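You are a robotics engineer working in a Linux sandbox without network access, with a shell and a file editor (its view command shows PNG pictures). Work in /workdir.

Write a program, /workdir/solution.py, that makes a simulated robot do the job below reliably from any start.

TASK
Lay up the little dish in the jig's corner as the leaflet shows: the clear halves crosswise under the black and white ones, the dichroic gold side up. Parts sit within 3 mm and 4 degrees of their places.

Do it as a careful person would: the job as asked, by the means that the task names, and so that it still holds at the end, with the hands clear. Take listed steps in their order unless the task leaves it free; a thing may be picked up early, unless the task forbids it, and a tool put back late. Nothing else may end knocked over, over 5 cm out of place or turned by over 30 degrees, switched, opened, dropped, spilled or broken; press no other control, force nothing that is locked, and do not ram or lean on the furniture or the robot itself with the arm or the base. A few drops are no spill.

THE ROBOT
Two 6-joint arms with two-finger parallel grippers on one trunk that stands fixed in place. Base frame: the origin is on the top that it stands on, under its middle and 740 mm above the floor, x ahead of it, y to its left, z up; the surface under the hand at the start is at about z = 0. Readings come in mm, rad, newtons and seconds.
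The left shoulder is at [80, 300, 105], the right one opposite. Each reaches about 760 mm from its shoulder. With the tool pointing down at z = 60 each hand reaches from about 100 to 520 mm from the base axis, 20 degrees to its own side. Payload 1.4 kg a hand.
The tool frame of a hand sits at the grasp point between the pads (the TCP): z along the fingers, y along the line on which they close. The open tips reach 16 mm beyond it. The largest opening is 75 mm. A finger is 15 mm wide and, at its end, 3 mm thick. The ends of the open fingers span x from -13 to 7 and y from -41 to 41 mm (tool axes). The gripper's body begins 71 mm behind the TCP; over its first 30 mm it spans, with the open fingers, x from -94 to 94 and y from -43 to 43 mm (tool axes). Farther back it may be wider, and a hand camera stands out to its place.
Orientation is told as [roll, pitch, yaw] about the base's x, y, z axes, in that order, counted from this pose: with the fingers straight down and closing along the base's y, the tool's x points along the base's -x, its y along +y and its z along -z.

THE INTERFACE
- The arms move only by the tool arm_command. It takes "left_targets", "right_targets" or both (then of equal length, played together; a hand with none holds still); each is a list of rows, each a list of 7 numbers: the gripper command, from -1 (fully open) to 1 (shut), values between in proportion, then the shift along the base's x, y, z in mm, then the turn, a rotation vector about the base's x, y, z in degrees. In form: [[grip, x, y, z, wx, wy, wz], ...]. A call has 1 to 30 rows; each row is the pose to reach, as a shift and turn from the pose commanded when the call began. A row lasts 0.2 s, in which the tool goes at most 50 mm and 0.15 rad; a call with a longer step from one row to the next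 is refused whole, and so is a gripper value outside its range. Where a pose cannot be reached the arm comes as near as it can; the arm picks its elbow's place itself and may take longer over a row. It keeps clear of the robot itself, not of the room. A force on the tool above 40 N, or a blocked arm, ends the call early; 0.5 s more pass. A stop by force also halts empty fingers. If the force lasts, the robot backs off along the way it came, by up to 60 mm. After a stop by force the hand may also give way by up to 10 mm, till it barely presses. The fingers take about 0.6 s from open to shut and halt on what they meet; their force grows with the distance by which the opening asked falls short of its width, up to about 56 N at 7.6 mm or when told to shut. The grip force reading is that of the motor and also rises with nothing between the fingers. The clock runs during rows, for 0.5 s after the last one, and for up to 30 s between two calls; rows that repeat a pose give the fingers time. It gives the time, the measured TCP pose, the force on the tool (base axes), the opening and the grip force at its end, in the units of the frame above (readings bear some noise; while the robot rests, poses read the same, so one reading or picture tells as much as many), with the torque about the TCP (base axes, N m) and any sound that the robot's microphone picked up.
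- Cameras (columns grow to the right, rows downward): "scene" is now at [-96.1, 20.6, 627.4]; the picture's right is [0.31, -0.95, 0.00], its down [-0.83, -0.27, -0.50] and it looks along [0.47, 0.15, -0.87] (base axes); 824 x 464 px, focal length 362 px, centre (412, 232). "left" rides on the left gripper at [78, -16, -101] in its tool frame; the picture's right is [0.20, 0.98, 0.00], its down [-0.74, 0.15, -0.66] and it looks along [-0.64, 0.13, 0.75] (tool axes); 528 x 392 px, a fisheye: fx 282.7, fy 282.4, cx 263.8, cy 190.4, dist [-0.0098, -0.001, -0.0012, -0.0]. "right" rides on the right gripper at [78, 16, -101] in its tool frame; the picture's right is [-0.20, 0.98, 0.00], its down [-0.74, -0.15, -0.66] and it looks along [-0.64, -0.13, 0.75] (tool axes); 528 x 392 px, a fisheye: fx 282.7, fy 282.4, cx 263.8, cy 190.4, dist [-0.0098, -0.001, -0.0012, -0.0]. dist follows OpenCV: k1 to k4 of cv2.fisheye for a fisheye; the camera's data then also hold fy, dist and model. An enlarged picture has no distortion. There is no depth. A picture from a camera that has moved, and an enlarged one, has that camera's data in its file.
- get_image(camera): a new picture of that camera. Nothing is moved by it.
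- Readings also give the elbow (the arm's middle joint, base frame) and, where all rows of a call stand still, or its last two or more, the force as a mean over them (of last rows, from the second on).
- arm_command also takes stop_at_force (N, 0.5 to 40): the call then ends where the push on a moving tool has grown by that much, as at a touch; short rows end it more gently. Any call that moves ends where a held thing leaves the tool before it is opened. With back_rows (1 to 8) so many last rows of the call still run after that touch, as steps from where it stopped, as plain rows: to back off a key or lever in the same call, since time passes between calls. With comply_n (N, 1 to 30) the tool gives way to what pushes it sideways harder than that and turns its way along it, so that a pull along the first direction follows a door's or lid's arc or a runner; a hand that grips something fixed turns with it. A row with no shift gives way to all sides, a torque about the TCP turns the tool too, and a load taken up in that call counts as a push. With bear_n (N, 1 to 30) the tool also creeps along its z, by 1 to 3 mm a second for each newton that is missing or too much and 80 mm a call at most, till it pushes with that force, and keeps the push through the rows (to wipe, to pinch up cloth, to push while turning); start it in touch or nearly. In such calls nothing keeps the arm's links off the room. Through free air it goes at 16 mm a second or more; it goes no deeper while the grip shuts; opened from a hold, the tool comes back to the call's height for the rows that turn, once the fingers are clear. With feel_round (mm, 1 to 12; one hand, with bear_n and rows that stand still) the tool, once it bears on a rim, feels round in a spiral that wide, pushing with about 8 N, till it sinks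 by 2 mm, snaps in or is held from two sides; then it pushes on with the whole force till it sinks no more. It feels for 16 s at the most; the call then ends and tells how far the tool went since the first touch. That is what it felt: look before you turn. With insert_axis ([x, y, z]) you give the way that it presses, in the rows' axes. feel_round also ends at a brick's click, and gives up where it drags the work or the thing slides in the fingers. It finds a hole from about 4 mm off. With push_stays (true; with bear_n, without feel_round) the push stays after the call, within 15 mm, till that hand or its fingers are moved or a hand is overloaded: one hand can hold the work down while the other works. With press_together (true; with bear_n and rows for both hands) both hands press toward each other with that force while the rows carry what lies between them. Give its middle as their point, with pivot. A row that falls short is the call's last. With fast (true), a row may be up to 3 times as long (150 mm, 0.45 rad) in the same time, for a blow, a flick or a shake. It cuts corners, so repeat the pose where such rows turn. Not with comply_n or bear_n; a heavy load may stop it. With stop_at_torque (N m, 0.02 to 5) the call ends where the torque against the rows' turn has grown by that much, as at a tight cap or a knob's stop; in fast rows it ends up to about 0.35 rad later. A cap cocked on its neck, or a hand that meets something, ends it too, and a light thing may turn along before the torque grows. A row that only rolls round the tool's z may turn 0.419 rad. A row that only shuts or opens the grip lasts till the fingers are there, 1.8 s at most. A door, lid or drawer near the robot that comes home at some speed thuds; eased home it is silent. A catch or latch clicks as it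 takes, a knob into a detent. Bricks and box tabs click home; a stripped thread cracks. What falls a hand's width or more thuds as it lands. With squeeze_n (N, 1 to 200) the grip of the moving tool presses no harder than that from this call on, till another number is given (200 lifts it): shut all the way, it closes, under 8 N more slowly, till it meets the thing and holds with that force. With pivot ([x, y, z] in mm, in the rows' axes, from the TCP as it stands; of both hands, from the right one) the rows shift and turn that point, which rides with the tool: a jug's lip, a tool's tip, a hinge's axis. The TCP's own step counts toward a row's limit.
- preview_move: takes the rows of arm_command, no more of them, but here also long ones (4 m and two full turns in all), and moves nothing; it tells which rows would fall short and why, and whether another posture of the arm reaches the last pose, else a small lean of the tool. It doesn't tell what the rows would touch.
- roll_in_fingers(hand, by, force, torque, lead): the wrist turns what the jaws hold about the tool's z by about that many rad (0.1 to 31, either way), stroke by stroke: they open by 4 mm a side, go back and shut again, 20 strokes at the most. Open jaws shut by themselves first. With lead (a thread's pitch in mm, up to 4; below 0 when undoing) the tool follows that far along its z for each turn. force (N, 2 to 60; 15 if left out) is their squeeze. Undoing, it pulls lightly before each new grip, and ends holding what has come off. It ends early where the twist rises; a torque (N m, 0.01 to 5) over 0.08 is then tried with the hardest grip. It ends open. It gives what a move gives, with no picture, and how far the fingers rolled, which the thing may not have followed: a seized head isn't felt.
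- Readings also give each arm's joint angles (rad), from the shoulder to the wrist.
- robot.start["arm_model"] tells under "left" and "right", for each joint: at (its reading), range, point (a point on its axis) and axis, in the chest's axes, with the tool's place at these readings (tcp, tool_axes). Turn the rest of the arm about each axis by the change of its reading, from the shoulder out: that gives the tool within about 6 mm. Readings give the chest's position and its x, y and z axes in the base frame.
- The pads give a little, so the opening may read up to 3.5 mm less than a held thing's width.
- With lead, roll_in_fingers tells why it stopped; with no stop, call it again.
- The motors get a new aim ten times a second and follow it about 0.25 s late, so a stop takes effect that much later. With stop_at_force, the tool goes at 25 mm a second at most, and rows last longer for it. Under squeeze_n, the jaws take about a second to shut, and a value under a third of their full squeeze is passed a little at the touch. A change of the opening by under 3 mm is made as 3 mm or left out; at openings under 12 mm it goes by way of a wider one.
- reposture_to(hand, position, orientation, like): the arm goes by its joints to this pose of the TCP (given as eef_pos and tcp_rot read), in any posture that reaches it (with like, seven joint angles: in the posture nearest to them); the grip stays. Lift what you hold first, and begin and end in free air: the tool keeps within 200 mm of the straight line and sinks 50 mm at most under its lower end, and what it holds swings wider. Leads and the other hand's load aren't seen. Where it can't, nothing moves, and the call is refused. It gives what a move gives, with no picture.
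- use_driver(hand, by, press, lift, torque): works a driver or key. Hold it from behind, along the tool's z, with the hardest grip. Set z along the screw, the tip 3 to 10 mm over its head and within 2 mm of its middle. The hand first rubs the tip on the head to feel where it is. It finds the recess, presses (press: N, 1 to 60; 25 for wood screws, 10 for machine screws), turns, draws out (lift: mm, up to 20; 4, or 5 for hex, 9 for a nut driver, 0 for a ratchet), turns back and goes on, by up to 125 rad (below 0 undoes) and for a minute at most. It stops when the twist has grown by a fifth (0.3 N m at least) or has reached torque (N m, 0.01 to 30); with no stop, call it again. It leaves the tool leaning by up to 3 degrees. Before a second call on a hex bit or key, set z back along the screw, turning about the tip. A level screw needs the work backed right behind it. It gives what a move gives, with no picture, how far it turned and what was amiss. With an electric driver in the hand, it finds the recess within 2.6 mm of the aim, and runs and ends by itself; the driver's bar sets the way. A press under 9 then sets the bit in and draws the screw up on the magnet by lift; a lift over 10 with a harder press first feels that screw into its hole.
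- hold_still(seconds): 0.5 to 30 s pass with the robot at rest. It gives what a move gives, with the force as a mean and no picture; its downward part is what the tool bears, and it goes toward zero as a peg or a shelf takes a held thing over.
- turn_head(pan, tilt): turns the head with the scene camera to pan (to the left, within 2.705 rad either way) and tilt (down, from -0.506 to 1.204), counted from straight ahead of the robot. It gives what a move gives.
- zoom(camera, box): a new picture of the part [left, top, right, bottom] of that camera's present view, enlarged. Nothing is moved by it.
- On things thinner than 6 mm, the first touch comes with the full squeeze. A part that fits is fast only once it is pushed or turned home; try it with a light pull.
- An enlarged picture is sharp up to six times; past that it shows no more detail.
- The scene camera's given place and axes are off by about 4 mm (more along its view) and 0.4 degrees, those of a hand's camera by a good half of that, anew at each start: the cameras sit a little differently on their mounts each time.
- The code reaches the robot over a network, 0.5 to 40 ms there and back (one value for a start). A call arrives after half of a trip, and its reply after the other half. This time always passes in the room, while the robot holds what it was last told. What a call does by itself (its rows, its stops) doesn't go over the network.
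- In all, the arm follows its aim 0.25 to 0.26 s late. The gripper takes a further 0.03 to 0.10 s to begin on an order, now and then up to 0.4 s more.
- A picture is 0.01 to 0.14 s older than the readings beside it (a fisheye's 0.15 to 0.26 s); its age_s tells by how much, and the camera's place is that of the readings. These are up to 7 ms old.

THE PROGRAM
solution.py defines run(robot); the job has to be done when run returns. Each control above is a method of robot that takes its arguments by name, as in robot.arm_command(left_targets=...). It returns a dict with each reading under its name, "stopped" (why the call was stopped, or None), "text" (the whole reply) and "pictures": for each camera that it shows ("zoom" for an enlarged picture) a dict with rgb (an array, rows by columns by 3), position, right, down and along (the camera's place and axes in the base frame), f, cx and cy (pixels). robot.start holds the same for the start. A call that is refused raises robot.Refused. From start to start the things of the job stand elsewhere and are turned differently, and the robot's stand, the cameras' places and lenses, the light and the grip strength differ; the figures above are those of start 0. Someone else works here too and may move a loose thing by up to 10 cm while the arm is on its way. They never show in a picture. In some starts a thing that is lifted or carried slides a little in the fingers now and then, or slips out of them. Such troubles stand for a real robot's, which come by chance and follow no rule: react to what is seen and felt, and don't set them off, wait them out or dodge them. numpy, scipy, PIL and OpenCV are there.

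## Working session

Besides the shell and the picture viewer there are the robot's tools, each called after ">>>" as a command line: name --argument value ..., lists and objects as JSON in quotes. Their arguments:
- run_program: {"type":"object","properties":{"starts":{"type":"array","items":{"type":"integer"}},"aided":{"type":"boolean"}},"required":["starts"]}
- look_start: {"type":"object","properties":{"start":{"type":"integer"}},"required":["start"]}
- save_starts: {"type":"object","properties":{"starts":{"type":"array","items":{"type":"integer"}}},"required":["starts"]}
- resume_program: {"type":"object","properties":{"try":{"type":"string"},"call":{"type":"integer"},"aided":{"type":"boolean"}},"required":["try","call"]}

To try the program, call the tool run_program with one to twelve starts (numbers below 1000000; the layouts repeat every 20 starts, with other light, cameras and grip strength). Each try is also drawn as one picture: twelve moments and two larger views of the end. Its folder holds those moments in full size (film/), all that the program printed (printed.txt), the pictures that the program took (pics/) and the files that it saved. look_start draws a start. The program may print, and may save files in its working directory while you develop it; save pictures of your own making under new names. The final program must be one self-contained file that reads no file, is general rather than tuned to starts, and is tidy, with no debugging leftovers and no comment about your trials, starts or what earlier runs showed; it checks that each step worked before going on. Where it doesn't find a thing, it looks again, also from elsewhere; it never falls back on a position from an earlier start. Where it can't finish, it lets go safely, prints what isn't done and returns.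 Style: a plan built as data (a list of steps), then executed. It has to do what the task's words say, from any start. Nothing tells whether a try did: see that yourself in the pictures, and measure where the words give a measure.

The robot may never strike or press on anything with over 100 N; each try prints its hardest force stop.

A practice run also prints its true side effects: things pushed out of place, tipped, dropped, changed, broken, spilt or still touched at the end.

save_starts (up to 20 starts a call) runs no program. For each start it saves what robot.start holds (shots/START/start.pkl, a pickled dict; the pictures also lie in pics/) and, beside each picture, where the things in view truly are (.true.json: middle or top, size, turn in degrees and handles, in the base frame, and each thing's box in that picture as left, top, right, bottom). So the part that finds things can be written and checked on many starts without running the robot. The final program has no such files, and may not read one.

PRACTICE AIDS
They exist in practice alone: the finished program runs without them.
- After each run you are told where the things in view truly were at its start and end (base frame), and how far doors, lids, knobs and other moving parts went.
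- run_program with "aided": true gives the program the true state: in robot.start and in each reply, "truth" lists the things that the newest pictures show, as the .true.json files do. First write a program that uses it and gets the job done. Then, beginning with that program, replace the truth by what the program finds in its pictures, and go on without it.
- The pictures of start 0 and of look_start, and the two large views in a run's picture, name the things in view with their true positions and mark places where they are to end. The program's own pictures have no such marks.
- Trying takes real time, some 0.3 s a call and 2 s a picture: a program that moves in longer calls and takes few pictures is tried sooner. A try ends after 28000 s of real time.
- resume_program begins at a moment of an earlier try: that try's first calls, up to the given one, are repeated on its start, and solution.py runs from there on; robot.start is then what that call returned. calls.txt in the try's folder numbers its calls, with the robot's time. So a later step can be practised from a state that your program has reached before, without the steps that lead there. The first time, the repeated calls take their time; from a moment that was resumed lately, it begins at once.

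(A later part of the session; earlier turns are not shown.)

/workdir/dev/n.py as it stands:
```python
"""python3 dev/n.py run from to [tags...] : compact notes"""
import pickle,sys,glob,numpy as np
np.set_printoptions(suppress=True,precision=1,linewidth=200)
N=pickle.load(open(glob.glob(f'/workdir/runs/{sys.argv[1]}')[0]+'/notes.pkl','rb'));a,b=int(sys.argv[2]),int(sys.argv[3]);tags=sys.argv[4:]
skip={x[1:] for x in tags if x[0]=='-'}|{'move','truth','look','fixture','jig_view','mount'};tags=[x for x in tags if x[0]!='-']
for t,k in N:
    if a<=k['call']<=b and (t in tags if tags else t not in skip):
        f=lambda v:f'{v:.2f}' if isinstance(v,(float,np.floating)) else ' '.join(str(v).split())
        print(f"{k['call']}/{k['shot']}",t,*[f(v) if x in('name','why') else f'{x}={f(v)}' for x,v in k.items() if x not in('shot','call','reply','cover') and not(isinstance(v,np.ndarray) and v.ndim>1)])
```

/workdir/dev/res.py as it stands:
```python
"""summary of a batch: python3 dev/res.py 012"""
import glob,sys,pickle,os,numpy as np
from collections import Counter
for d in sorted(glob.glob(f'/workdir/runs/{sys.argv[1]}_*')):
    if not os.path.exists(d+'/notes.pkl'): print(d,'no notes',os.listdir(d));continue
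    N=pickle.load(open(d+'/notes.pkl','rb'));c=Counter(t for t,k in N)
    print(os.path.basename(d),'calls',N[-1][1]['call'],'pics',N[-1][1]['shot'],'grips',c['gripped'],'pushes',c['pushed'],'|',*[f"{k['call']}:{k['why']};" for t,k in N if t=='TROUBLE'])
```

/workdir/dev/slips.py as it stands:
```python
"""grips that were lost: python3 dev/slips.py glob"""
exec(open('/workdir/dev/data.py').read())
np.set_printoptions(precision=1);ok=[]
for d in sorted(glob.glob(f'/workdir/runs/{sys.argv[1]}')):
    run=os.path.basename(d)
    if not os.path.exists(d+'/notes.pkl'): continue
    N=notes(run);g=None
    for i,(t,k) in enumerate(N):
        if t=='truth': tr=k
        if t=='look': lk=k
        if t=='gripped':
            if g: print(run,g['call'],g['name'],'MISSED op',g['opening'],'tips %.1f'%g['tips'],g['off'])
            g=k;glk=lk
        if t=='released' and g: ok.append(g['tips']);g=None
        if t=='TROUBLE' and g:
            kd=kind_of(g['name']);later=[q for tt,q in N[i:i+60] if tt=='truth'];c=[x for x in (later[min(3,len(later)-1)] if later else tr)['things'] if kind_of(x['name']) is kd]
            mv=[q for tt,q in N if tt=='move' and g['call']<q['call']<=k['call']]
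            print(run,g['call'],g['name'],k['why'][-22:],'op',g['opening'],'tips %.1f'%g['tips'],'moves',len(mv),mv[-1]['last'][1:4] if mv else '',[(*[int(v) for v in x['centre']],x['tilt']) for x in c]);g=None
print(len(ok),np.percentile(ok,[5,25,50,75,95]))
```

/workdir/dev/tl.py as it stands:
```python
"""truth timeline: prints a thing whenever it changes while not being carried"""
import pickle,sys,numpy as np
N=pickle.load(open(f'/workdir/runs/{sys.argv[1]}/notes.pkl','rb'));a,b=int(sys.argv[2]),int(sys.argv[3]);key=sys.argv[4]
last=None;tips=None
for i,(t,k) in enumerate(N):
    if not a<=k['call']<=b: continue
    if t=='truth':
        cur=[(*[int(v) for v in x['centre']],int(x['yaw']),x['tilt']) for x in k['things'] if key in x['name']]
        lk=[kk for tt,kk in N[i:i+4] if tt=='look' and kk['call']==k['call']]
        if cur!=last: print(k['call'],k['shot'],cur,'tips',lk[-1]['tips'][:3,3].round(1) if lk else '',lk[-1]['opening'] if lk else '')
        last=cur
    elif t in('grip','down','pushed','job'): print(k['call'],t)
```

>>> run_program --starts '[34,29,37,103,110,114,122,125,127,132,138,140]' --aided true

```text
start 34: the program ran to its end; ended at 607 s after 431 calls; force stops 0; side effects: none; picture: runs/019_start34/film.png
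truly, at the start (base frame, mm): clear glass half middle [312.0, 382.0, 21.0], turned -117.0 degrees; clear glass half middle [271.0, 302.0, 21.0], turned -117.0 degrees; black glass half middle [230.0, 222.0, 21.0], turned -117.0 degrees; white glass half middle [195.0, -191.0, 21.0], turned -62.0 degrees; broad dichroic bar middle [260.0, -249.0, 21.0], turned -62.0 degrees; slim dichroic bar middle [207.0, -278.0, 21.0], turned -62.0 degrees; dichroic oblong middle [292.0, -311.0, 21.0], turned -62.0 degrees; little dichroic square middle [239.0, -339.0, 21.0], turned -62.0 degrees; turquoise frit pebble middle [319.0, -361.0, 23.0], turned -62.0 degrees; turquoise frit pebble middle [266.0, -389.0, 23.0], turned -62.0 degrees; ribbed sheet rest middle [271.0, 302.0, 10.0], turned -117.0 degrees; ribbed offcut rest middle [242.0, -279.0, 10.0], turned -62.0 degrees; lay-up leaflet middle [521.0, 130.0, 133.0], turned -87.0 degrees; sealed aqua frit jar middle [580.0, -370.0, 48.0], turned -102.0 degrees; sealed ivory frit jar middle [610.0, -470.0, 48.0], turned -82.0 degrees
truly, at the end (base frame, mm): clear glass half middle [265.0, 50.0, 14.0], turned -180.0 degrees; clear glass half middle [315.0, 50.0, 14.0], turned -180.0 degrees; black glass half middle [290.0, 75.0, 17.0], turned -90.0 degrees; white glass half middle [290.0, 25.0, 17.0], turned -90.0 degrees; broad dichroic bar middle [327.0, 76.0, 20.0], turned 90.0 degrees; slim dichroic bar middle [252.0, 75.0, 20.0], turned 90.0 degrees; dichroic oblong middle [299.0, 77.0, 20.0], turned 89.0 degrees; little dichroic square middle [272.0, 75.0, 20.0], turned -90.0 degrees; turquoise frit pebble middle [316.0, 26.0, 22.0], turned -2.0 degrees; turquoise frit pebble middle [265.0, 26.0, 22.0],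 turned -122.0 degrees; ribbed sheet rest middle [271.0, 302.0, 10.0], turned -117.0 degrees; ribbed offcut rest middle [242.0, -279.0, 10.0], turned -62.0 degrees; sealed aqua frit jar middle [580.0, -370.0, 48.0], turned -102.0 degrees; lay-up leaflet middle [521.0, 130.0, 133.0], turned -87.0 degrees; sealed ivory frit jar middle [610.0, -470.0, 48.0], turned -82.0 degrees
Starting over with this step: the white half slipped out of the fingers.
The dish is laid up.

start 29: the program ran to its end; ended at 664 s after 480 calls; force stops 0; side effects: none; picture: runs/019_start29/film.png
truly, at the start (base frame, mm): clear glass half middle [248.0, 399.0, 21.0], turned -60.0 degrees; clear glass half middle [294.0, 321.0, 21.0], turned -60.0 degrees; black glass half middle [339.0, 243.0, 21.0], turned -60.0 degrees; white glass half middle [202.0, -147.0, 21.0], turned -60.0 degrees; broad dichroic bar middle [269.0, -203.0, 21.0], turned -60.0 degrees; slim dichroic bar middle [217.0, -233.0, 21.0], turned -60.0 degrees; dichroic oblong middle [303.0, -264.0, 21.0], turned -60.0 degrees; little dichroic square middle [251.0, -294.0, 21.0], turned -60.0 degrees; turquoise frit pebble middle [331.0, -313.0, 23.0], turned -60.0 degrees; turquoise frit pebble middle [279.0, -343.0, 23.0], turned -60.0 degrees; ribbed sheet rest middle [294.0, 321.0, 10.0], turned -60.0 degrees; ribbed offcut rest middle [252.0, -234.0, 10.0], turned -60.0 degrees; sealed aqua frit jar middle [630.0, -370.0, 48.0], turned -102.0 degrees; lay-up leaflet middle [602.0, -43.0, 133.0], turned -100.0 degrees; sealed ivory frit jar middle [660.0, -470.0, 48.0], turned -82.0 degrees
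truly, at the end (base frame, mm): clear glass half middle [315.0, 50.0, 14.0], turned -180.0 degrees; clear glass half middle [365.0, 50.0, 14.0], turned -180.0 degrees; black glass half middle [340.0, 75.0, 17.0], turned -90.0 degrees; white glass half middle [340.0, 25.0, 17.0], turned -90.0 degrees; broad dichroic bar middle [377.0, 77.0, 20.0], turned 90.0 degrees; slim dichroic bar middle [303.0, 77.0, 20.0], turned 89.0 degrees; dichroic oblong middle [348.0, 77.0, 20.0], turned 90.0 degrees; little dichroic square middle [321.0, 75.0, 20.0], turned -90.0 degrees; turquoise frit pebble middle [366.0, 25.0, 22.0], turned 1.0 degrees; turquoise frit pebble middle [315.0, 26.0, 22.0], turned -32.0 degrees; ribbed sheet rest middle [294.0, 321.0, 10.0], turned -60.0 degrees; ribbed offcut rest middle [251.0, -234.0, 10.0], turned -61.0 degrees; sealed aqua frit jar middle [630.0, -370.0, 48.0], turned -102.0 degrees; sealed ivory frit jar middle [660.0, -470.0, 48.0], turned -82.0 degrees
Starting over with this step: the clear half slipped out of the fingers.
The dish is laid up.

start 37: the program ran to its end; ended at 668 s after 479 calls; force stops 0; side effects: none; picture: runs/019_start37/film.png
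truly, at the start (base frame, mm): clear glass half middle [347.0, 519.0, 21.0], turned -74.0 degrees; clear glass half middle [372.0, 432.0, 21.0], turned -74.0 degrees; black glass half middle [398.0, 346.0, 21.0], turned -74.0 degrees; white glass half middle [259.0, -43.0, 21.0], turned -99.0 degrees; broad dichroic bar middle [276.0, -128.0, 21.0], turned -99.0 degrees; slim dichroic bar middle [217.0, -119.0, 21.0], turned -99.0 degrees; dichroic oblong middle [266.0, -197.0, 21.0], turned -99.0 degrees; little dichroic square middle [206.0, -188.0, 21.0], turned -99.0 degrees; turquoise frit pebble middle [257.0, -253.0, 23.0], turned -99.0 degrees; turquoise frit pebble middle [198.0, -244.0, 23.0], turned -99.0 degrees; ribbed sheet rest middle [372.0, 432.0, 10.0], turned -74.0 degrees; sealed aqua frit jar middle [630.0, -270.0, 48.0], turned -102.0 degrees; ribbed offcut rest middle [244.0, -141.0, 10.0], turned -99.0 degrees; lay-up leaflet middle [627.0, 180.0, 133.0], turned -83.0 degrees; sealed ivory frit jar middle [660.0, -370.0, 48.0], turned -82.0 degrees
truly, at the end (base frame, mm): clear glass half middle [315.0, 150.0, 14.0], turned -180.0 degrees; clear glass half middle [365.0, 150.0, 14.0], turned -180.0 degrees; black glass half middle [340.0, 175.0, 17.0], turned -90.0 degrees; white glass half middle [340.0, 125.0, 17.0], turned -90.0 degrees; broad dichroic bar middle [376.0, 175.0, 20.0], turned -90.0 degrees; slim dichroic bar middle [302.0, 175.0, 20.0], turned -89.0 degrees; dichroic oblong middle [349.0, 176.0, 20.0], turned -90.0 degrees; little dichroic square middle [323.0, 176.0, 20.0], turned -1.0 degrees; turquoise frit pebble middle [367.0, 126.0, 22.0], turned 111.0 degrees; turquoise frit pebble middle [315.0, 125.0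, 22.0], turned 140.0 degrees; ribbed sheet rest middle [372.0, 432.0, 10.0], turned -74.0 degrees; ribbed offcut rest middle [244.0, -141.0, 10.0], turned -99.0 degrees; sealed aqua frit jar middle [630.0, -270.0, 48.0], turned -102.0 degrees; sealed ivory frit jar middle [660.0, -370.0, 48.0], turned -82.0 degrees; lay-up leaflet middle [627.0, 180.0, 133.0], turned -83.0 degrees
Starting over with this step: the oblong isn't where it was.
The dish is laid up.

start 103: the program ran to its end; ended at 616 s after 435 calls; force stops 0; side effects: none; picture: runs/019_start103/film.png
truly, at the start (base frame, mm): clear glass half middle [299.0, 592.0, 21.0], turned -78.0 degrees; clear glass half middle [318.0, 505.0, 21.0], turned -78.0 degrees; black glass half middle [338.0, 417.0, 21.0], turned -78.0 degrees; white glass half middle [176.0, 61.0, 21.0], turned -64.0 degrees; broad dichroic bar middle [239.0, 0.0, 21.0], turned -64.0 degrees; slim dichroic bar middle [185.0, -26.0, 21.0], turned -64.0 degrees; dichroic oblong middle [269.0, -63.0, 21.0], turned -64.0 degrees; little dichroic square middle [215.0, -89.0, 21.0], turned -64.0 degrees; turquoise frit pebble middle [293.0, -114.0, 23.0], turned -64.0 degrees; turquoise frit pebble middle [239.0, -140.0, 23.0], turned -64.0 degrees; lay-up leaflet middle [590.0, 283.0, 133.0], turned -80.0 degrees; ribbed sheet rest middle [318.0, 505.0, 10.0], turned -78.0 degrees; sealed aqua frit jar middle [630.0, -220.0, 48.0], turned -102.0 degrees; sealed ivory frit jar middle [660.0, -320.0, 48.0], turned -82.0 degrees; ribbed offcut rest middle [220.0, -29.0, 10.0], turned -64.0 degrees
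truly, at the end (base frame, mm): clear glass half middle [315.0, 200.0, 14.0], turned 180.0 degrees; clear glass half middle [365.0, 200.0, 14.0], turned 0.0 degrees; black glass half middle [340.0, 225.0, 17.0], turned -90.0 degrees; white glass half middle [340.0, 175.0, 17.0], turned 90.0 degrees; broad dichroic bar middle [377.0, 224.0, 20.0], turned -90.0 degrees; slim dichroic bar middle [302.0, 225.0, 20.0], turned -90.0 degrees; dichroic oblong middle [349.0, 226.0, 20.0], turned -91.0 degrees; little dichroic square middle [322.0, 226.0, 20.0], turned 180.0 degrees; turquoise frit pebble middle [365.0, 175.0, 22.0], turned -35.0 degrees; turquoise frit pebble middle [315.0, 173.0, 22.0], turned -35.0 degrees; ribbed sheet rest middle [318.0, 505.0, 10.0], turned -78.0 degrees; lay-up leaflet middle [590.0, 283.0, 133.0], turned -80.0 degrees; ribbed offcut rest middle [219.0, -29.0, 10.0], turned -64.0 degrees; sealed aqua frit jar middle [630.0, -220.0, 48.0], turned -102.0 degrees; sealed ivory frit jar middle [660.0, -320.0, 48.0], turned -82.0 degrees
The dish is laid up.

start 110: the program ran to its end; ended at 730 s after 501 calls; force stops 0; side effects: none; picture: runs/019_start110/film.png
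truly, at the start (base frame, mm): clear glass half middle [380.0, 537.0, 21.0], turned -93.0 degrees; clear glass half middle [375.0, 447.0, 21.0], turned -93.0 degrees; black glass half middle [371.0, 357.0, 21.0], turned -93.0 degrees; white glass half middle [230.0, 1.0, 21.0], turned -115.0 degrees; broad dichroic bar middle [223.0, -86.0, 21.0], turned -115.0 degrees; slim dichroic bar middle [169.0, -61.0, 21.0], turned -115.0 degrees; dichroic oblong middle [194.0, -150.0, 21.0], turned -115.0 degrees; little dichroic square middle [139.0, -125.0, 21.0], turned -115.0 degrees; turquoise frit pebble middle [170.0, -201.0, 23.0], turned -115.0 degrees; turquoise frit pebble middle [116.0, -176.0, 23.0], turned -115.0 degrees; ribbed sheet rest middle [375.0, 447.0, 10.0], turned -93.0 degrees; lay-up leaflet middle [587.0, 210.0, 133.0], turned -87.0 degrees; sealed aqua frit jar middle [630.0, -220.0, 48.0], turned -102.0 degrees; sealed ivory frit jar middle [660.0, -320.0, 48.0], turned -82.0 degrees; ribbed offcut rest middle [188.0, -90.0, 10.0], turned -115.0 degrees
truly, at the end (base frame, mm): clear glass half middle [315.0, 200.0, 14.0], turned 180.0 degrees; clear glass half middle [365.0, 200.0, 14.0], turned 0.0 degrees; black glass half middle [340.0, 225.0, 17.0], turned -90.0 degrees; white glass half middle [340.0, 175.0, 17.0], turned -90.0 degrees; broad dichroic bar middle [376.0, 224.0, 20.0], turned -90.0 degrees; slim dichroic bar middle [302.0, 225.0, 20.0], turned -90.0 degrees; dichroic oblong middle [350.0, 226.0, 20.0], turned -90.0 degrees; little dichroic square middle [322.0, 227.0, 20.0], turned -180.0 degrees; turquoise frit pebble middle [364.0, 174.0, 22.0], turned 7.0 degrees; turquoise frit pebble middle [315.0, 174.0,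 22.0], turned -84.0 degrees; ribbed sheet rest middle [375.0, 447.0, 10.0], turned -93.0 degrees; ribbed offcut rest middle [189.0, -91.0, 10.0], turned -115.0 degrees; lay-up leaflet middle [587.0, 210.0, 133.0], turned -87.0 degrees; sealed aqua frit jar middle [630.0, -220.0, 48.0], turned -102.0 degrees; sealed ivory frit jar middle [660.0, -320.0, 48.0], turned -82.0 degrees
Starting over with this step: something is under the fingers.
The dish is laid up.

start 114: the program ran to its end; ended at 764 s after 516 calls; force stops 0; side effects: none; picture: runs/019_start114/film.png
truly, at the start (base frame, mm): clear glass half middle [312.0, 382.0, 21.0], turned -117.0 degrees; clear glass half middle [271.0, 302.0, 21.0], turned -117.0 degrees; black glass half middle [230.0, 222.0, 21.0], turned -117.0 degrees; white glass half middle [195.0, -191.0, 21.0], turned -62.0 degrees; broad dichroic bar middle [260.0, -249.0, 21.0], turned -62.0 degrees; slim dichroic bar middle [207.0, -278.0, 21.0], turned -62.0 degrees; dichroic oblong middle [292.0, -311.0, 21.0], turned -62.0 degrees; little dichroic square middle [239.0, -339.0, 21.0], turned -62.0 degrees; turquoise frit pebble middle [319.0, -361.0, 23.0], turned -62.0 degrees; turquoise frit pebble middle [266.0, -389.0, 23.0], turned -62.0 degrees; ribbed sheet rest middle [271.0, 302.0, 10.0], turned -117.0 degrees; ribbed offcut rest middle [242.0, -279.0, 10.0], turned -62.0 degrees; lay-up leaflet middle [521.0, 130.0, 133.0], turned -87.0 degrees; sealed aqua frit jar middle [580.0, -370.0, 48.0], turned -102.0 degrees; sealed ivory frit jar middle [610.0, -470.0, 48.0], turned -82.0 degrees
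truly, at the end (base frame, mm): clear glass half middle [265.0, 50.0, 14.0], turned -180.0 degrees; clear glass half middle [315.0, 50.0, 14.0], turned -180.0 degrees; black glass half middle [290.0, 75.0, 17.0], turned -90.0 degrees; white glass half middle [290.0, 25.0, 17.0], turned -90.0 degrees; broad dichroic bar middle [327.0, 76.0, 20.0], turned 90.0 degrees; slim dichroic bar middle [251.0, 75.0, 20.0], turned 90.0 degrees; dichroic oblong middle [299.0, 77.0, 20.0], turned 90.0 degrees; little dichroic square middle [274.0, 75.0, 20.0], turned -90.0 degrees; turquoise frit pebble middle [316.0, 25.0, 22.0], turned -3.0 degrees; turquoise frit pebble middle [265.0, 26.0, 22.0], turned -122.0 degrees; ribbed sheet rest middle [271.0, 302.0, 10.0], turned -117.0 degrees; ribbed offcut rest middle [241.0, -279.0, 10.0], turned -62.0 degrees; sealed aqua frit jar middle [580.0, -370.0, 48.0], turned -102.0 degrees; lay-up leaflet middle [521.0, 130.0, 133.0], turned -87.0 degrees; sealed ivory frit jar middle [610.0, -470.0, 48.0], turned -82.0 degrees
Starting over with this step: the clear half slipped out of the fingers.
The dish is laid up.

start 122: the program ran to its end; ended at 977 s after 718 calls; force stops 0; side effects: none; picture: runs/019_start122/film.png
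truly, at the start (base frame, mm): clear glass half middle [275.0, 374.0, 21.0], turned -62.0 degrees; clear glass half middle [318.0, 295.0, 21.0], turned -62.0 degrees; black glass half middle [360.0, 215.0, 21.0], turned -62.0 degrees; white glass half middle [225.0, -157.0, 21.0], turned -84.0 degrees; broad dichroic bar middle [263.0, -235.0, 21.0], turned -84.0 degrees; slim dichroic bar middle [204.0, -242.0, 21.0], turned -84.0 degrees; dichroic oblong middle [271.0, -305.0, 21.0], turned -84.0 degrees; little dichroic square middle [211.0, -311.0, 21.0], turned -84.0 degrees; turquoise frit pebble middle [277.0, -360.0, 23.0], turned -84.0 degrees; turquoise frit pebble middle [217.0, -367.0, 23.0], turned -84.0 degrees; ribbed sheet rest middle [318.0, 295.0, 10.0], turned -62.0 degrees; ribbed offcut rest middle [235.0, -256.0, 10.0], turned -84.0 degrees; sealed aqua frit jar middle [630.0, -420.0, 48.0], turned -102.0 degrees; lay-up leaflet middle [561.0, 3.0, 133.0], turned -90.0 degrees; sealed ivory frit jar middle [660.0, -520.0, 48.0], turned -82.0 degrees
truly, at the end (base frame, mm): clear glass half middle [315.0, 0.0, 14.0], turned -180.0 degrees; clear glass half middle [365.0, 0.0, 14.0], turned 180.0 degrees; black glass half middle [340.0, 25.0, 17.0], turned -90.0 degrees; white glass half middle [340.0, -25.0, 17.0], turned -90.0 degrees; broad dichroic bar middle [376.0, 26.0, 20.0], turned 90.0 degrees; slim dichroic bar middle [302.0, 25.0, 20.0], turned 90.0 degrees; dichroic oblong middle [350.0, 26.0, 20.0], turned -90.0 degrees; little dichroic square middle [302.0, -122.0, 2.0], turned 138.0 degrees; turquoise frit pebble middle [277.0, -360.0, 23.0], turned -84.0 degrees; turquoise frit pebble middle [217.0, -367.0, 23.0], turned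 -84.0 degrees; ribbed sheet rest middle [318.0, 295.0, 10.0], turned -62.0 degrees; ribbed offcut rest middle [235.0, -256.0, 10.0], turned -84.0 degrees; sealed aqua frit jar middle [630.0, -420.0, 48.0], turned -102.0 degrees; sealed ivory frit jar middle [660.0, -520.0, 48.0], turned -82.0 degrees
Starting over with this step: the square slipped out of the fingers.
Starting over with this step: the square can't be found.
Starting over with this step: the square can't be found.
Not in place: square, pebble, pebble.

start 125: the program ran to its end; ended at 570 s after 423 calls; force stops 0; side effects: none; picture: runs/019_start125/film.png
truly, at the start (base frame, mm): clear glass half middle [371.0, 321.0, 21.0], turned -88.0 degrees; clear glass half middle [374.0, 231.0, 21.0], turned -88.0 degrees; black glass half middle [376.0, 141.0, 21.0], turned -88.0 degrees; white glass half middle [285.0, -200.0, 21.0], turned -115.0 degrees; broad dichroic bar middle [278.0, -287.0, 21.0], turned -115.0 degrees; slim dichroic bar middle [224.0, -261.0, 21.0], turned -115.0 degrees; dichroic oblong middle [249.0, -350.0, 21.0], turned -115.0 degrees; little dichroic square middle [194.0, -325.0, 21.0], turned -115.0 degrees; turquoise frit pebble middle [225.0, -401.0, 23.0], turned -115.0 degrees; ribbed sheet rest middle [374.0, 231.0, 10.0], turned -88.0 degrees; ribbed offcut rest middle [243.0, -290.0, 10.0], turned -115.0 degrees; sealed aqua frit jar middle [630.0, -420.0, 48.0], turned -102.0 degrees; lay-up leaflet middle [610.0, 84.0, 133.0], turned -85.0 degrees; sealed ivory frit jar middle [660.0, -520.0, 48.0], turned -82.0 degrees
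truly, at the end (base frame, mm): clear glass half middle [315.0, 0.0, 14.0], turned -180.0 degrees; clear glass half middle [365.0, 0.0, 14.0], turned -180.0 degrees; black glass half middle [340.0, 25.0, 17.0], turned -90.0 degrees; white glass half middle [340.0, -25.0, 17.0], turned -90.0 degrees; broad dichroic bar middle [376.0, 25.0, 20.0], turned -90.0 degrees; slim dichroic bar middle [301.0, 25.0, 20.0], turned -90.0 degrees; dichroic oblong middle [348.0, 26.0, 20.0], turned -90.0 degrees; little dichroic square middle [322.0, 25.0, 20.0], turned -179.0 degrees; turquoise frit pebble middle [314.0, -24.0, 22.0], turned -145.0 degrees; turquoise frit pebble middle [367.0, -25.0, 22.0], turned 6.0 degrees; ribbed offcut rest middle [243.0, -291.0, 10.0], turned -115.0 degrees; ribbed sheet rest middle [374.0, 231.0, 10.0], turned -88.0 degrees; sealed aqua frit jar middle [630.0, -420.0, 48.0], turned -102.0 degrees; sealed ivory frit jar middle [660.0, -520.0, 48.0], turned -82.0 degrees; lay-up leaflet middle [610.0, 84.0, 133.0], turned -85.0 degrees
The dish is laid up.

start 127: the program ran to its end; ended at 587 s after 431 calls; force stops 0; side effects: none; picture: runs/019_start127/film.png
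truly, at the start (base frame, mm): clear glass half middle [227.0, 8.0, 21.0], turned -118.0 degrees; clear glass half middle [186.0, -72.0, 21.0], turned -118.0 degrees; black glass half middle [144.0, -151.0, 21.0], turned -118.0 degrees; white glass half middle [324.0, -437.0, 21.0], turned -109.0 degrees; broad dichroic bar middle [326.0, -525.0, 21.0], turned -109.0 degrees; slim dichroic bar middle [269.0, -505.0, 21.0], turned -109.0 degrees; dichroic oblong middle [303.0, -591.0, 21.0], turned -109.0 degrees; little dichroic square middle [246.0, -571.0, 21.0], turned -109.0 degrees; turquoise frit pebble middle [285.0, -644.0, 23.0], turned -109.0 degrees; turquoise frit pebble middle [228.0, -624.0, 23.0], turned -109.0 degrees; ribbed offcut rest middle [291.0, -532.0, 10.0], turned -109.0 degrees; ribbed sheet rest middle [186.0, -72.0, 10.0], turned -118.0 degrees
truly, at the end (base frame, mm): clear glass half middle [315.0, -200.0, 14.0], turned 0.0 degrees; clear glass half middle [365.0, -200.0, 14.0], turned 180.0 degrees; black glass half middle [340.0, -175.0, 17.0], turned 90.0 degrees; white glass half middle [340.0, -225.0, 17.0], turned -90.0 degrees; broad dichroic bar middle [376.0, -176.0, 20.0], turned -90.0 degrees; slim dichroic bar middle [302.0, -175.0, 20.0], turned -90.0 degrees; dichroic oblong middle [349.0, -176.0, 20.0], turned -90.0 degrees; little dichroic square middle [322.0, -175.0, 20.0], turned -180.0 degrees; turquoise frit pebble middle [314.0, -225.0, 22.0], turned -138.0 degrees; turquoise frit pebble middle [365.0, -226.0, 22.0], turned -18.0 degrees; ribbed offcut rest middle [291.0, -532.0, 10.0], turned -109.0 degrees; ribbed sheet rest middle [186.0, -72.0, 10.0], turned -118.0 degrees; lay-up leaflet middle [594.0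, -148.0, 133.0], turned -100.0 degrees
The dish is laid up.

start 132: the program ran to its end; ended at 596 s after 437 calls; force stops 0; side effects: none; picture: runs/019_start132/film.png
truly, at the start (base frame, mm): clear glass half middle [274.0, 355.0, 21.0], turned -108.0 degrees; clear glass half middle [246.0, 270.0, 21.0], turned -108.0 degrees; black glass half middle [218.0, 184.0, 21.0], turned -108.0 degrees; white glass half middle [322.0, -216.0, 21.0], turned -94.0 degrees; broad dichroic bar middle [347.0, -299.0, 21.0], turned -94.0 degrees; slim dichroic bar middle [287.0, -295.0, 21.0], turned -94.0 degrees; dichroic oblong middle [342.0, -369.0, 21.0], turned -94.0 degrees; little dichroic square middle [282.0, -365.0, 21.0], turned -94.0 degrees; turquoise frit pebble middle [339.0, -425.0, 23.0], turned -94.0 degrees; turquoise frit pebble middle [279.0, -421.0, 23.0], turned -94.0 degrees; ribbed offcut rest middle [316.0, -315.0, 10.0], turned -94.0 degrees; ribbed sheet rest middle [246.0, 270.0, 10.0], turned -108.0 degrees; sealed aqua frit jar middle [630.0, -420.0, 48.0], turned -102.0 degrees; lay-up leaflet middle [557.0, -12.0, 133.0], turned -80.0 degrees; sealed ivory frit jar middle [660.0, -520.0, 48.0], turned -82.0 degrees
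truly, at the end (base frame, mm): clear glass half middle [315.0, 0.0, 14.0], turned 180.0 degrees; clear glass half middle [365.0, 0.0, 14.0], turned 180.0 degrees; black glass half middle [340.0, 25.0, 17.0], turned -90.0 degrees; white glass half middle [340.0, -25.0, 17.0], turned -90.0 degrees; broad dichroic bar middle [376.0, 26.0, 20.0], turned 90.0 degrees; slim dichroic bar middle [302.0, 25.0, 20.0], turned 90.0 degrees; dichroic oblong middle [349.0, 26.0, 20.0], turned -91.0 degrees; little dichroic square middle [322.0, 24.0, 20.0], turned -180.0 degrees; turquoise frit pebble middle [366.0, -25.0, 22.0], turned -35.0 degrees; turquoise frit pebble middle [316.0, -24.0, 22.0], turned -124.0 degrees; ribbed offcut rest middle [316.0, -315.0, 10.0], turned -94.0 degrees; ribbed sheet rest middle [246.0, 270.0, 10.0], turned -108.0 degrees; sealed aqua frit jar middle [630.0, -420.0, 48.0], turned -102.0 degrees; sealed ivory frit jar middle [660.0, -520.0, 48.0], turned -82.0 degrees
The dish is laid up.

start 138: the program ran to its end; ended at 745 s after 396 calls; force stops 0; side effects: none; picture: runs/019_start138/film.png
truly, at the start (base frame, mm): clear glass half middle [257.0, 379.0, 21.0], turned -65.0 degrees; clear glass half middle [296.0, 298.0, 21.0], turned -65.0 degrees; black glass half middle [335.0, 217.0, 21.0], turned -65.0 degrees; white glass half middle [404.0, -121.0, 21.0], turned -106.0 degrees; broad dichroic bar middle [410.0, -208.0, 21.0], turned -106.0 degrees; slim dichroic bar middle [353.0, -192.0, 21.0], turned -106.0 degrees; dichroic oblong middle [391.0, -276.0, 21.0], turned -106.0 degrees; little dichroic square middle [333.0, -259.0, 21.0], turned -106.0 degrees; turquoise frit pebble middle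 [375.0, -330.0, 23.0], turned -106.0 degrees; turquoise frit pebble middle [318.0, -313.0, 23.0], turned -106.0 degrees; ribbed offcut rest middle [377.0, -217.0, 10.0], turned -106.0 degrees; ribbed sheet rest middle [296.0, 298.0, 10.0], turned -65.0 degrees; sealed aqua frit jar middle [630.0, -370.0, 48.0], turned -102.0 degrees; lay-up leaflet middle [611.0, 134.0, 133.0], turned -91.0 degrees; sealed ivory frit jar middle [660.0, -470.0, 48.0], turned -82.0 degrees
truly, at the end (base frame, mm): clear glass half middle [365.0, 50.0, 14.0], turned -180.0 degrees; clear glass half middle [306.0, 226.0, 24.0], turned -98.0 degrees; black glass half middle [334.0, 217.0, 21.0], turned -65.0 degrees; white glass half middle [404.0, -121.0, 21.0], turned -106.0 degrees; broad dichroic bar middle [410.0, -208.0, 21.0], turned -106.0 degrees; slim dichroic bar middle [353.0, -192.0, 21.0], turned -106.0 degrees; dichroic oblong middle [391.0, -276.0, 21.0], turned -106.0 degrees; little dichroic square middle [333.0, -259.0, 21.0], turned -106.0 degrees; turquoise frit pebble middle [375.0, -330.0, 23.0], turned -106.0 degrees; turquoise frit pebble middle [318.0, -313.0, 23.0], turned -106.0 degrees; ribbed sheet rest middle [296.0, 298.0, 10.0], turned -65.0 degrees; ribbed offcut rest middle [377.0, -217.0, 10.0], turned -106.0 degrees; sealed aqua frit jar middle [630.0, -370.0, 48.0], turned -102.0 degrees; lay-up leaflet middle [611.0, 134.0, 133.0], turned -91.0 degrees; sealed ivory frit jar middle [660.0, -470.0, 48.0], turned -82.0 degrees
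Starting over with this step: the clear half slipped out of the fingers.
Starting over with this step: the clear half can't be found.
Starting over with this step: the clear half can't be found.
Not in place: clear half, black half, white half, broad bar, slim bar, oblong, square, pebble, pebble.

start 140: the program ran to its end; ended at 624 s after 324 calls; force stops 0; side effects: none; picture: runs/019_start140/film.png
truly, at the start (base frame, mm): clear glass half middle [341.0, 563.0, 21.0], turned -87.0 degrees; clear glass half middle [345.0, 473.0, 21.0], turned -87.0 degrees; black glass half middle [349.0, 383.0, 21.0], turned -87.0 degrees; white glass half middle [175.0, 15.0, 21.0], turned -62.0 degrees; broad dichroic bar middle [240.0, -43.0, 21.0], turned -62.0 degrees; slim dichroic bar middle [187.0, -71.0, 21.0], turned -62.0 degrees; dichroic oblong middle [273.0, -105.0, 21.0], turned -62.0 degrees; little dichroic square middle [220.0, -133.0, 21.0], turned -62.0 degrees; turquoise frit pebble middle [299.0, -155.0, 23.0], turned -62.0 degrees; turquoise frit pebble middle [246.0, -183.0, 23.0], turned -62.0 degrees; ribbed sheet rest middle [345.0, 473.0, 10.0], turned -87.0 degrees; sealed aqua frit jar middle [630.0, -220.0, 48.0], turned -102.0 degrees; lay-up leaflet middle [626.0, 140.0, 133.0], turned -79.0 degrees; sealed ivory frit jar middle [660.0, -320.0, 48.0], turned -82.0 degrees; ribbed offcut rest middle [222.0, -73.0, 10.0], turned -62.0 degrees
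truly, at the end (base frame, mm): clear glass half middle [315.0, 198.0, 14.0], turned 180.0 degrees; clear glass half middle [365.0, 200.0, 14.0], turned 0.0 degrees; black glass half middle [253.0, 301.0, 2.0], turned -87.0 degrees; white glass half middle [175.0, 15.0, 21.0], turned -62.0 degrees; broad dichroic bar middle [240.0, -43.0, 21.0], turned -62.0 degrees; slim dichroic bar middle [187.0, -71.0, 21.0], turned -62.0 degrees; dichroic oblong middle [273.0, -105.0, 21.0], turned -62.0 degrees; little dichroic square middle [220.0, -133.0, 21.0], turned -62.0 degrees; turquoise frit pebble middle [299.0, -155.0, 23.0], turned -62.0 degrees; turquoise frit pebble middle [246.0, -183.0, 23.0], turned -62.0 degrees; ribbed sheet rest middle [345.0, 473.0, 10.0], turned -87.0 degrees; ribbed offcut rest middle [222.0, -73.0, 10.0], turned -62.0 degrees; sealed aqua frit jar middle [630.0, -220.0, 48.0], turned -102.0 degrees; sealed ivory frit jar middle [660.0, -320.0, 48.0], turned -82.0 degrees; lay-up leaflet middle [626.0, 140.0, 133.0], turned -79.0 degrees
Starting over with this step: the black half slipped out of the fingers.
Starting over with this step: something is under the fingers.
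Starting over with this step: something is under the fingers.
Starting over with this step: something is under the fingers.
Not in place: black half, white half, broad bar, slim bar, oblong, square, pebble, pebble.
```

```bash
cd /workdir && python3 dev/res.py 019 | cut -c1-260; python3 dev/slips.py '019_*' | cut -c1-200; python3 dev/n.py 019_start140 130 330 state grasp TROUBLE steer blind gripped | cut -c1-190
```

```text
019_start103 calls 435 pics 139 grips 10 pushes 8 |
019_start110 calls 501 pics 159 grips 12 pushes 8 | 401:something is under the fingers;
019_start114 calls 516 pics 172 grips 11 pushes 8 | 97:the clear half slipped out of the fingers;
019_start122 calls 718 pics 284 grips 8 pushes 8 | 375:the square slipped out of the fingers; 510:the square can't be found; 647:the square can't be found;
019_start125 calls 423 pics 128 grips 10 pushes 8 |
019_start127 calls 431 pics 140 grips 10 pushes 8 |
019_start132 calls 437 pics 143 grips 10 pushes 8 |
019_start138 calls 396 pics 198 grips 2 pushes 2 | 33:the clear half slipped out of the fingers; 214:the clear half can't be found; 333:the clear half can't be found;
019_start140 calls 324 pics 124 grips 3 pushes 12 | 145:the black half slipped out of the fingers; 269:something is under the fingers; 283:something is under the fingers; 298:something is under the fingers;
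019_start29 calls 480 pics 151 grips 12 pushes 8 | 105:the clear half slipped out of the fingers;
019_start34 calls 431 pics 136 grips 10 pushes 8 | 215:the white half slipped out of the fingers;
019_start37 calls 479 pics 154 grips 12 pushes 8 | 328:the oblong isn't where it was;
019_start110 338 oblong MISSED op 0.0 tips 2.2 [-1.4  0.9 -3.7]
019_start114 95 clear half ped out of the fingers op 49.8 tips -2.1 moves 2 [ -59.5 -341.8   -3.4] [(265, 103, 19, 0), (314, 50, 14, 0)]
019_start122 373 square ped out of the fingers op 13.3 tips -2.3 moves 2 [ 90.7 221.9 -14.5] [(302, -122, 2, 180)]
019_start138 31 clear half ped out of the fingers op 49.1 tips -1.1 moves 2 [  49.7 -262.5    2. ] [(257, 379, 21, 0), (306, 226, 24, 0)]
019_start140 143 black half ped out of the fingers op 49.3 tips -3.0 moves 2 [ -14.9 -163.3   -2.3] [(339, 305, 2, 0)]
019_start29 103 clear half ped out of the fingers op 49.3 tips -1.6 moves 2 [  68.3 -348.9    7.2] [(253, 304, 18, 14), (365, 50, 14, 0)]
019_start29 193 black half MISSED op 12.5 tips 1.4 [-1.1 -1.2 -3. ]
019_start34 211 white half ped out of the fingers op 49.2 tips -2.5 moves 3 [ -0.9   2.3 -21.2] [(286, 14, 17, 0)]
019_start37 358 oblong MISSED op 0.1 tips 0.1 [-0.6  1.1 -2.1]
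101 [-4.5 -3.5 -2.8 -1.8 -0.4]
131/46 state errors=[('cle', 0.0, 0.0, 0.0), ('cle', 0.0, 0.0, 0.0)]
131/46 grasp black half side=left shift=0 angle=0 gap=8.00 lean=0 risk=0 foot=-1.60 at=[354.2 388.6 19. ] to=[340.6 221.7 15. ]
137/48 steer k=1.00 off=[ 1.5 -2. 2.2 -0.4 -0.3 -0.6] strain=1.98
139/49 steer k=1.10 off=[-0.4 -0.4 -0.3 -0.2 0.2 0.1] strain=1.42
141/50 steer k=1.00 off=[ 0.4 0.5 0.5 0.2 -0.3 0.1] strain=0.14
143/50 gripped black half opening=49.30 off=[0.1 1. 1.4] tips=-3.01
145/50 TROUBLE the black half slipped out of the fingers
155/56 state errors=[('cle', 0.0, 0.0, 0.0), ('cle', 0.0, 0.0, 0.0)]
161/59 steer k=1.00 off=[-0.3 1.1 1.9 -0. -0.2 -0.2] strain=1.52
163/60 steer k=1.00 off=[-0.1 0.2 -0.2 -0.1 0.1 0.2] strain=-0.62
169/61 state errors=[('cle', 0.0, 0.0, 0.0), ('cle', 0.0, 0.0, 0.0)]
175/64 steer k=1.00 off=[ 1.1 -0.3 1.9 0.1 -0.3 -0.1] strain=0.27
177/65 steer k=1.00 off=[ 0.3 0.3 0.6 0.1 -0.2 -0.2] strain=0.66
183/66 state errors=[('cle', 0.0, 0.0, 0.0), ('cle', 0.0, 0.0, 0.0)]
189/69 steer k=1.00 off=[ 0.2 0.2 2.2 -0.1 0. 0.1] strain=1.92
191/70 steer k=1.00 off=[-0.4 -0.1 -0.2 0.1 -0.1 -0.2] strain=-0.53
197/71 state errors=[('cle', 0.0, 0.0, 0.0), ('cle', 0.0, 0.0, 0.0)]
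203/74 steer k=1.00 off=[ 1.1 -0.4 1.6 0.2 0.1 -0. ] strain=1.07
206/75 steer k=1.00 off=[-0.2 0.1 -0.4 0. -0.1 -0.3] strain=0.45
212/76 state errors=[('cle', 0.0, 0.0, 0.0), ('cle', 0.0, 0.0, 0.0)]
218/79 steer k=1.00 off=[ 1.8 0.4 3.4 0.1 -0.5 0.1] strain=2.17
220/80 steer k=1.10 off=[-0.6 -0.1 -0.9 0. 0.2 -0.2] strain=1.55
222/81 steer k=1.00 off=[-0. 0.1 0.8 0.1 0.2 -0.2] strain=0.56
224/82 steer k=1.10 off=[-0.4 0.2 0.8 -0. 0.2 0.4] strain=1.29
230/83 state errors=[('cle', 0.0, 0.0, 0.0), ('cle', 0.0, 0.0, 0.0)]
236/86 steer k=1.00 off=[ 0.9 -0.3 3.3 -0.1 -0.3 -0.1] strain=2.08
238/87 steer k=1.10 off=[ 0.2 0.2 -0.2 0.1 0.2 -0.1] strain=2.08
240/88 steer k=1.00 off=[-0.3 0.2 -0.3 -0.3 -0.1 0. ] strain=-0.55
246/89 state errors=[('cle', 0.0, 0.0, 0.0), ('cle', 0.0, 0.0, 0.0)]
252/92 steer k=1.00 off=[ 0.5 0.1 0.7 -0.1 0.1 -0.1] strain=-0.17
255/93 steer k=1.00 off=[ 0.3 0.1 0.3 0.2 0. -0.2] strain=1.65
261/94 state errors=[('cle', 0.0, 0.0, 0.0), ('cle', 0.0, 0.0, 0.0)]
261/94 grasp black half side=left shift=-30 angle=0 gap=8.00 lean=16 risk=1 foot=0.50 at=[274.8 308.6 -0. ] to=[340.6 221.7 15. ]
268/96 steer k=1.00 off=[ 7.5 6.3 34.3 -0.6 2. 1.2] strain=34.48
269/96 TROUBLE something is under the fingers
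276/102 state errors=[('cle', 0.0, 0.0, 0.0), ('cle', 0.0, 0.0, 0.0)]
276/102 grasp black half side=left shift=-30 angle=0 gap=8.00 lean=8 risk=1 foot=0.50 at=[270.9 308.2 -0. ] to=[340.6 221.7 15. ]
282/104 steer k=1.00 off=[ 0.7 1.6 19. 0.3 -0. 0.6] strain=19.04
283/104 TROUBLE something is under the fingers
291/110 state errors=[('cle', 0.0, 0.0, 0.0), ('cle', 0.0, 0.0, 0.0)]
291/110 grasp black half side=left shift=-30 angle=0 gap=8.00 lean=8 risk=2 foot=0.50 at=[270.9 308.2 -0. ] to=[340.6 221.7 15. ]
297/112 steer k=1.00 off=[ 1.2 1.9 20.9 0.2 0.1 2.5] strain=20.51
298/112 TROUBLE something is under the fingers
306/118 state errors=[('cle', 0.0, 0.0, 0.0), ('cle', 0.0, 0.0, 0.0)]
312/121 steer k=1.00 off=[ 0.7 -1.3 0.9 0.3 -0.1 -0.2] strain=1.37
314/122 steer k=1.00 off=[ 0.9 0.4 0.9 0.2 -0.3 -0.2] strain=0.00
318/123 steer k=1.10 off=[-0.4 0.5 0.8 0.1 0.1 0. ] strain=-2.97
324/124 state errors=[('cle', 0.0, 0.0, 0.0), ('cle', 0.0, 0.0, 0.0)]
```

```bash
cd /workdir && python3 dev/n.py 019_start140 143 200 -steer -hidden | cut -c1-170; python3 dev/tl.py 019_start140 140 330 black | cut -c1-140; python3 dev/v2.py 019_start140 54 55 56 96 104 112; cat dev/v2.py
```

```text
143/50 gripped black half opening=49.30 off=[0.1 1. 1.4] tips=-3.01
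145/50 TROUBLE the black half slipped out of the fingers
146/50 released black half at=[-11. -52.1 52.8] tips=49.88
154/55 search black half radius=85 pro=1.00 contra=0.00 at=[344.8 310.3 -0. ] yaw=1.45 tilt=0.09
155/56 confirm clear half pro=0.12 contra=0.00 d=[0. 0. 0. 0. 0. 0.]
155/56 confirm clear half pro=0.46 contra=0.00 d=[0. 0. 0. 0. 0. 0.]
155/56 state errors=[('cle', 0.0, 0.0, 0.0), ('cle', 0.0, 0.0, 0.0)]
164/60 pushed black half side=left way=10.00 tips=0.32 want=47.81 got=47.60 yielded=0.08
169/61 confirm clear half pro=0.12 contra=0.00 d=[0. 0. 0. 0. 0. 0.]
169/61 confirm clear half pro=0.46 contra=0.00 d=[0. 0. 0. 0. 0. 0.]
169/61 state errors=[('cle', 0.0, 0.0, 0.0), ('cle', 0.0, 0.0, 0.0)]
178/65 pushed black half side=left way=10.00 tips=1.06 want=48.56 got=48.70 yielded=0
183/66 confirm clear half pro=0.12 contra=0.00 d=[0. 0. 0. 0. 0. 0.]
183/66 confirm clear half pro=0.46 contra=0.00 d=[0. 0. 0. 0. 0. 0.]
183/66 state errors=[('cle', 0.0, 0.0, 0.0), ('cle', 0.0, 0.0, 0.0)]
192/70 pushed black half side=left way=10.00 tips=0.20 want=47.15 got=47.60 yielded=1.62
197/71 confirm clear half pro=0.12 contra=0.00 d=[0. 0. 0. 0. 0. 0.]
197/71 confirm clear half pro=0.46 contra=0.00 d=[0. 0. 0. 0. 0. 0.]
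197/71 state errors=[('cle', 0.0, 0.0, 0.0), ('cle', 0.0, 0.0, 0.0)]
140 49 [(349, 383, 21, -87, 0)] tips  
142 50 [(349, 384, 21, -87, 1)] tips  
144 50 [(350, 384, 51, -87, 1)] tips  
145 50 [(339, 305, 2, -89, 0)] tips  
164 60 [(326, 304, 2, -89, 0)] tips  
164 pushed
178 65 [(316, 304, 2, -89, 0)] tips  
178 pushed
192 70 [(308, 304, 2, -89, 0)] tips  
192 pushed
207 75 [(294, 303, 2, -89, 0)] tips  
207 pushed
225 82 [(286, 303, 2, -89, 0)] tips  
225 pushed
241 88 [(274, 302, 2, -88, 0)] tips  
241 pushed
256 93 [(265, 302, 2, -88, 0)] tips  
256 pushed
319 123 [(253, 301, 2, -87, 0)] tips  
319 pushed
"""shows shots: python3 dev/v2.py run shot..."""
exec(open('/workdir/dev/data.py').read())
show([label(picture(sys.argv[1],int(s))['rgb'].astype(float),s) for s in sys.argv[2:]],3)
```

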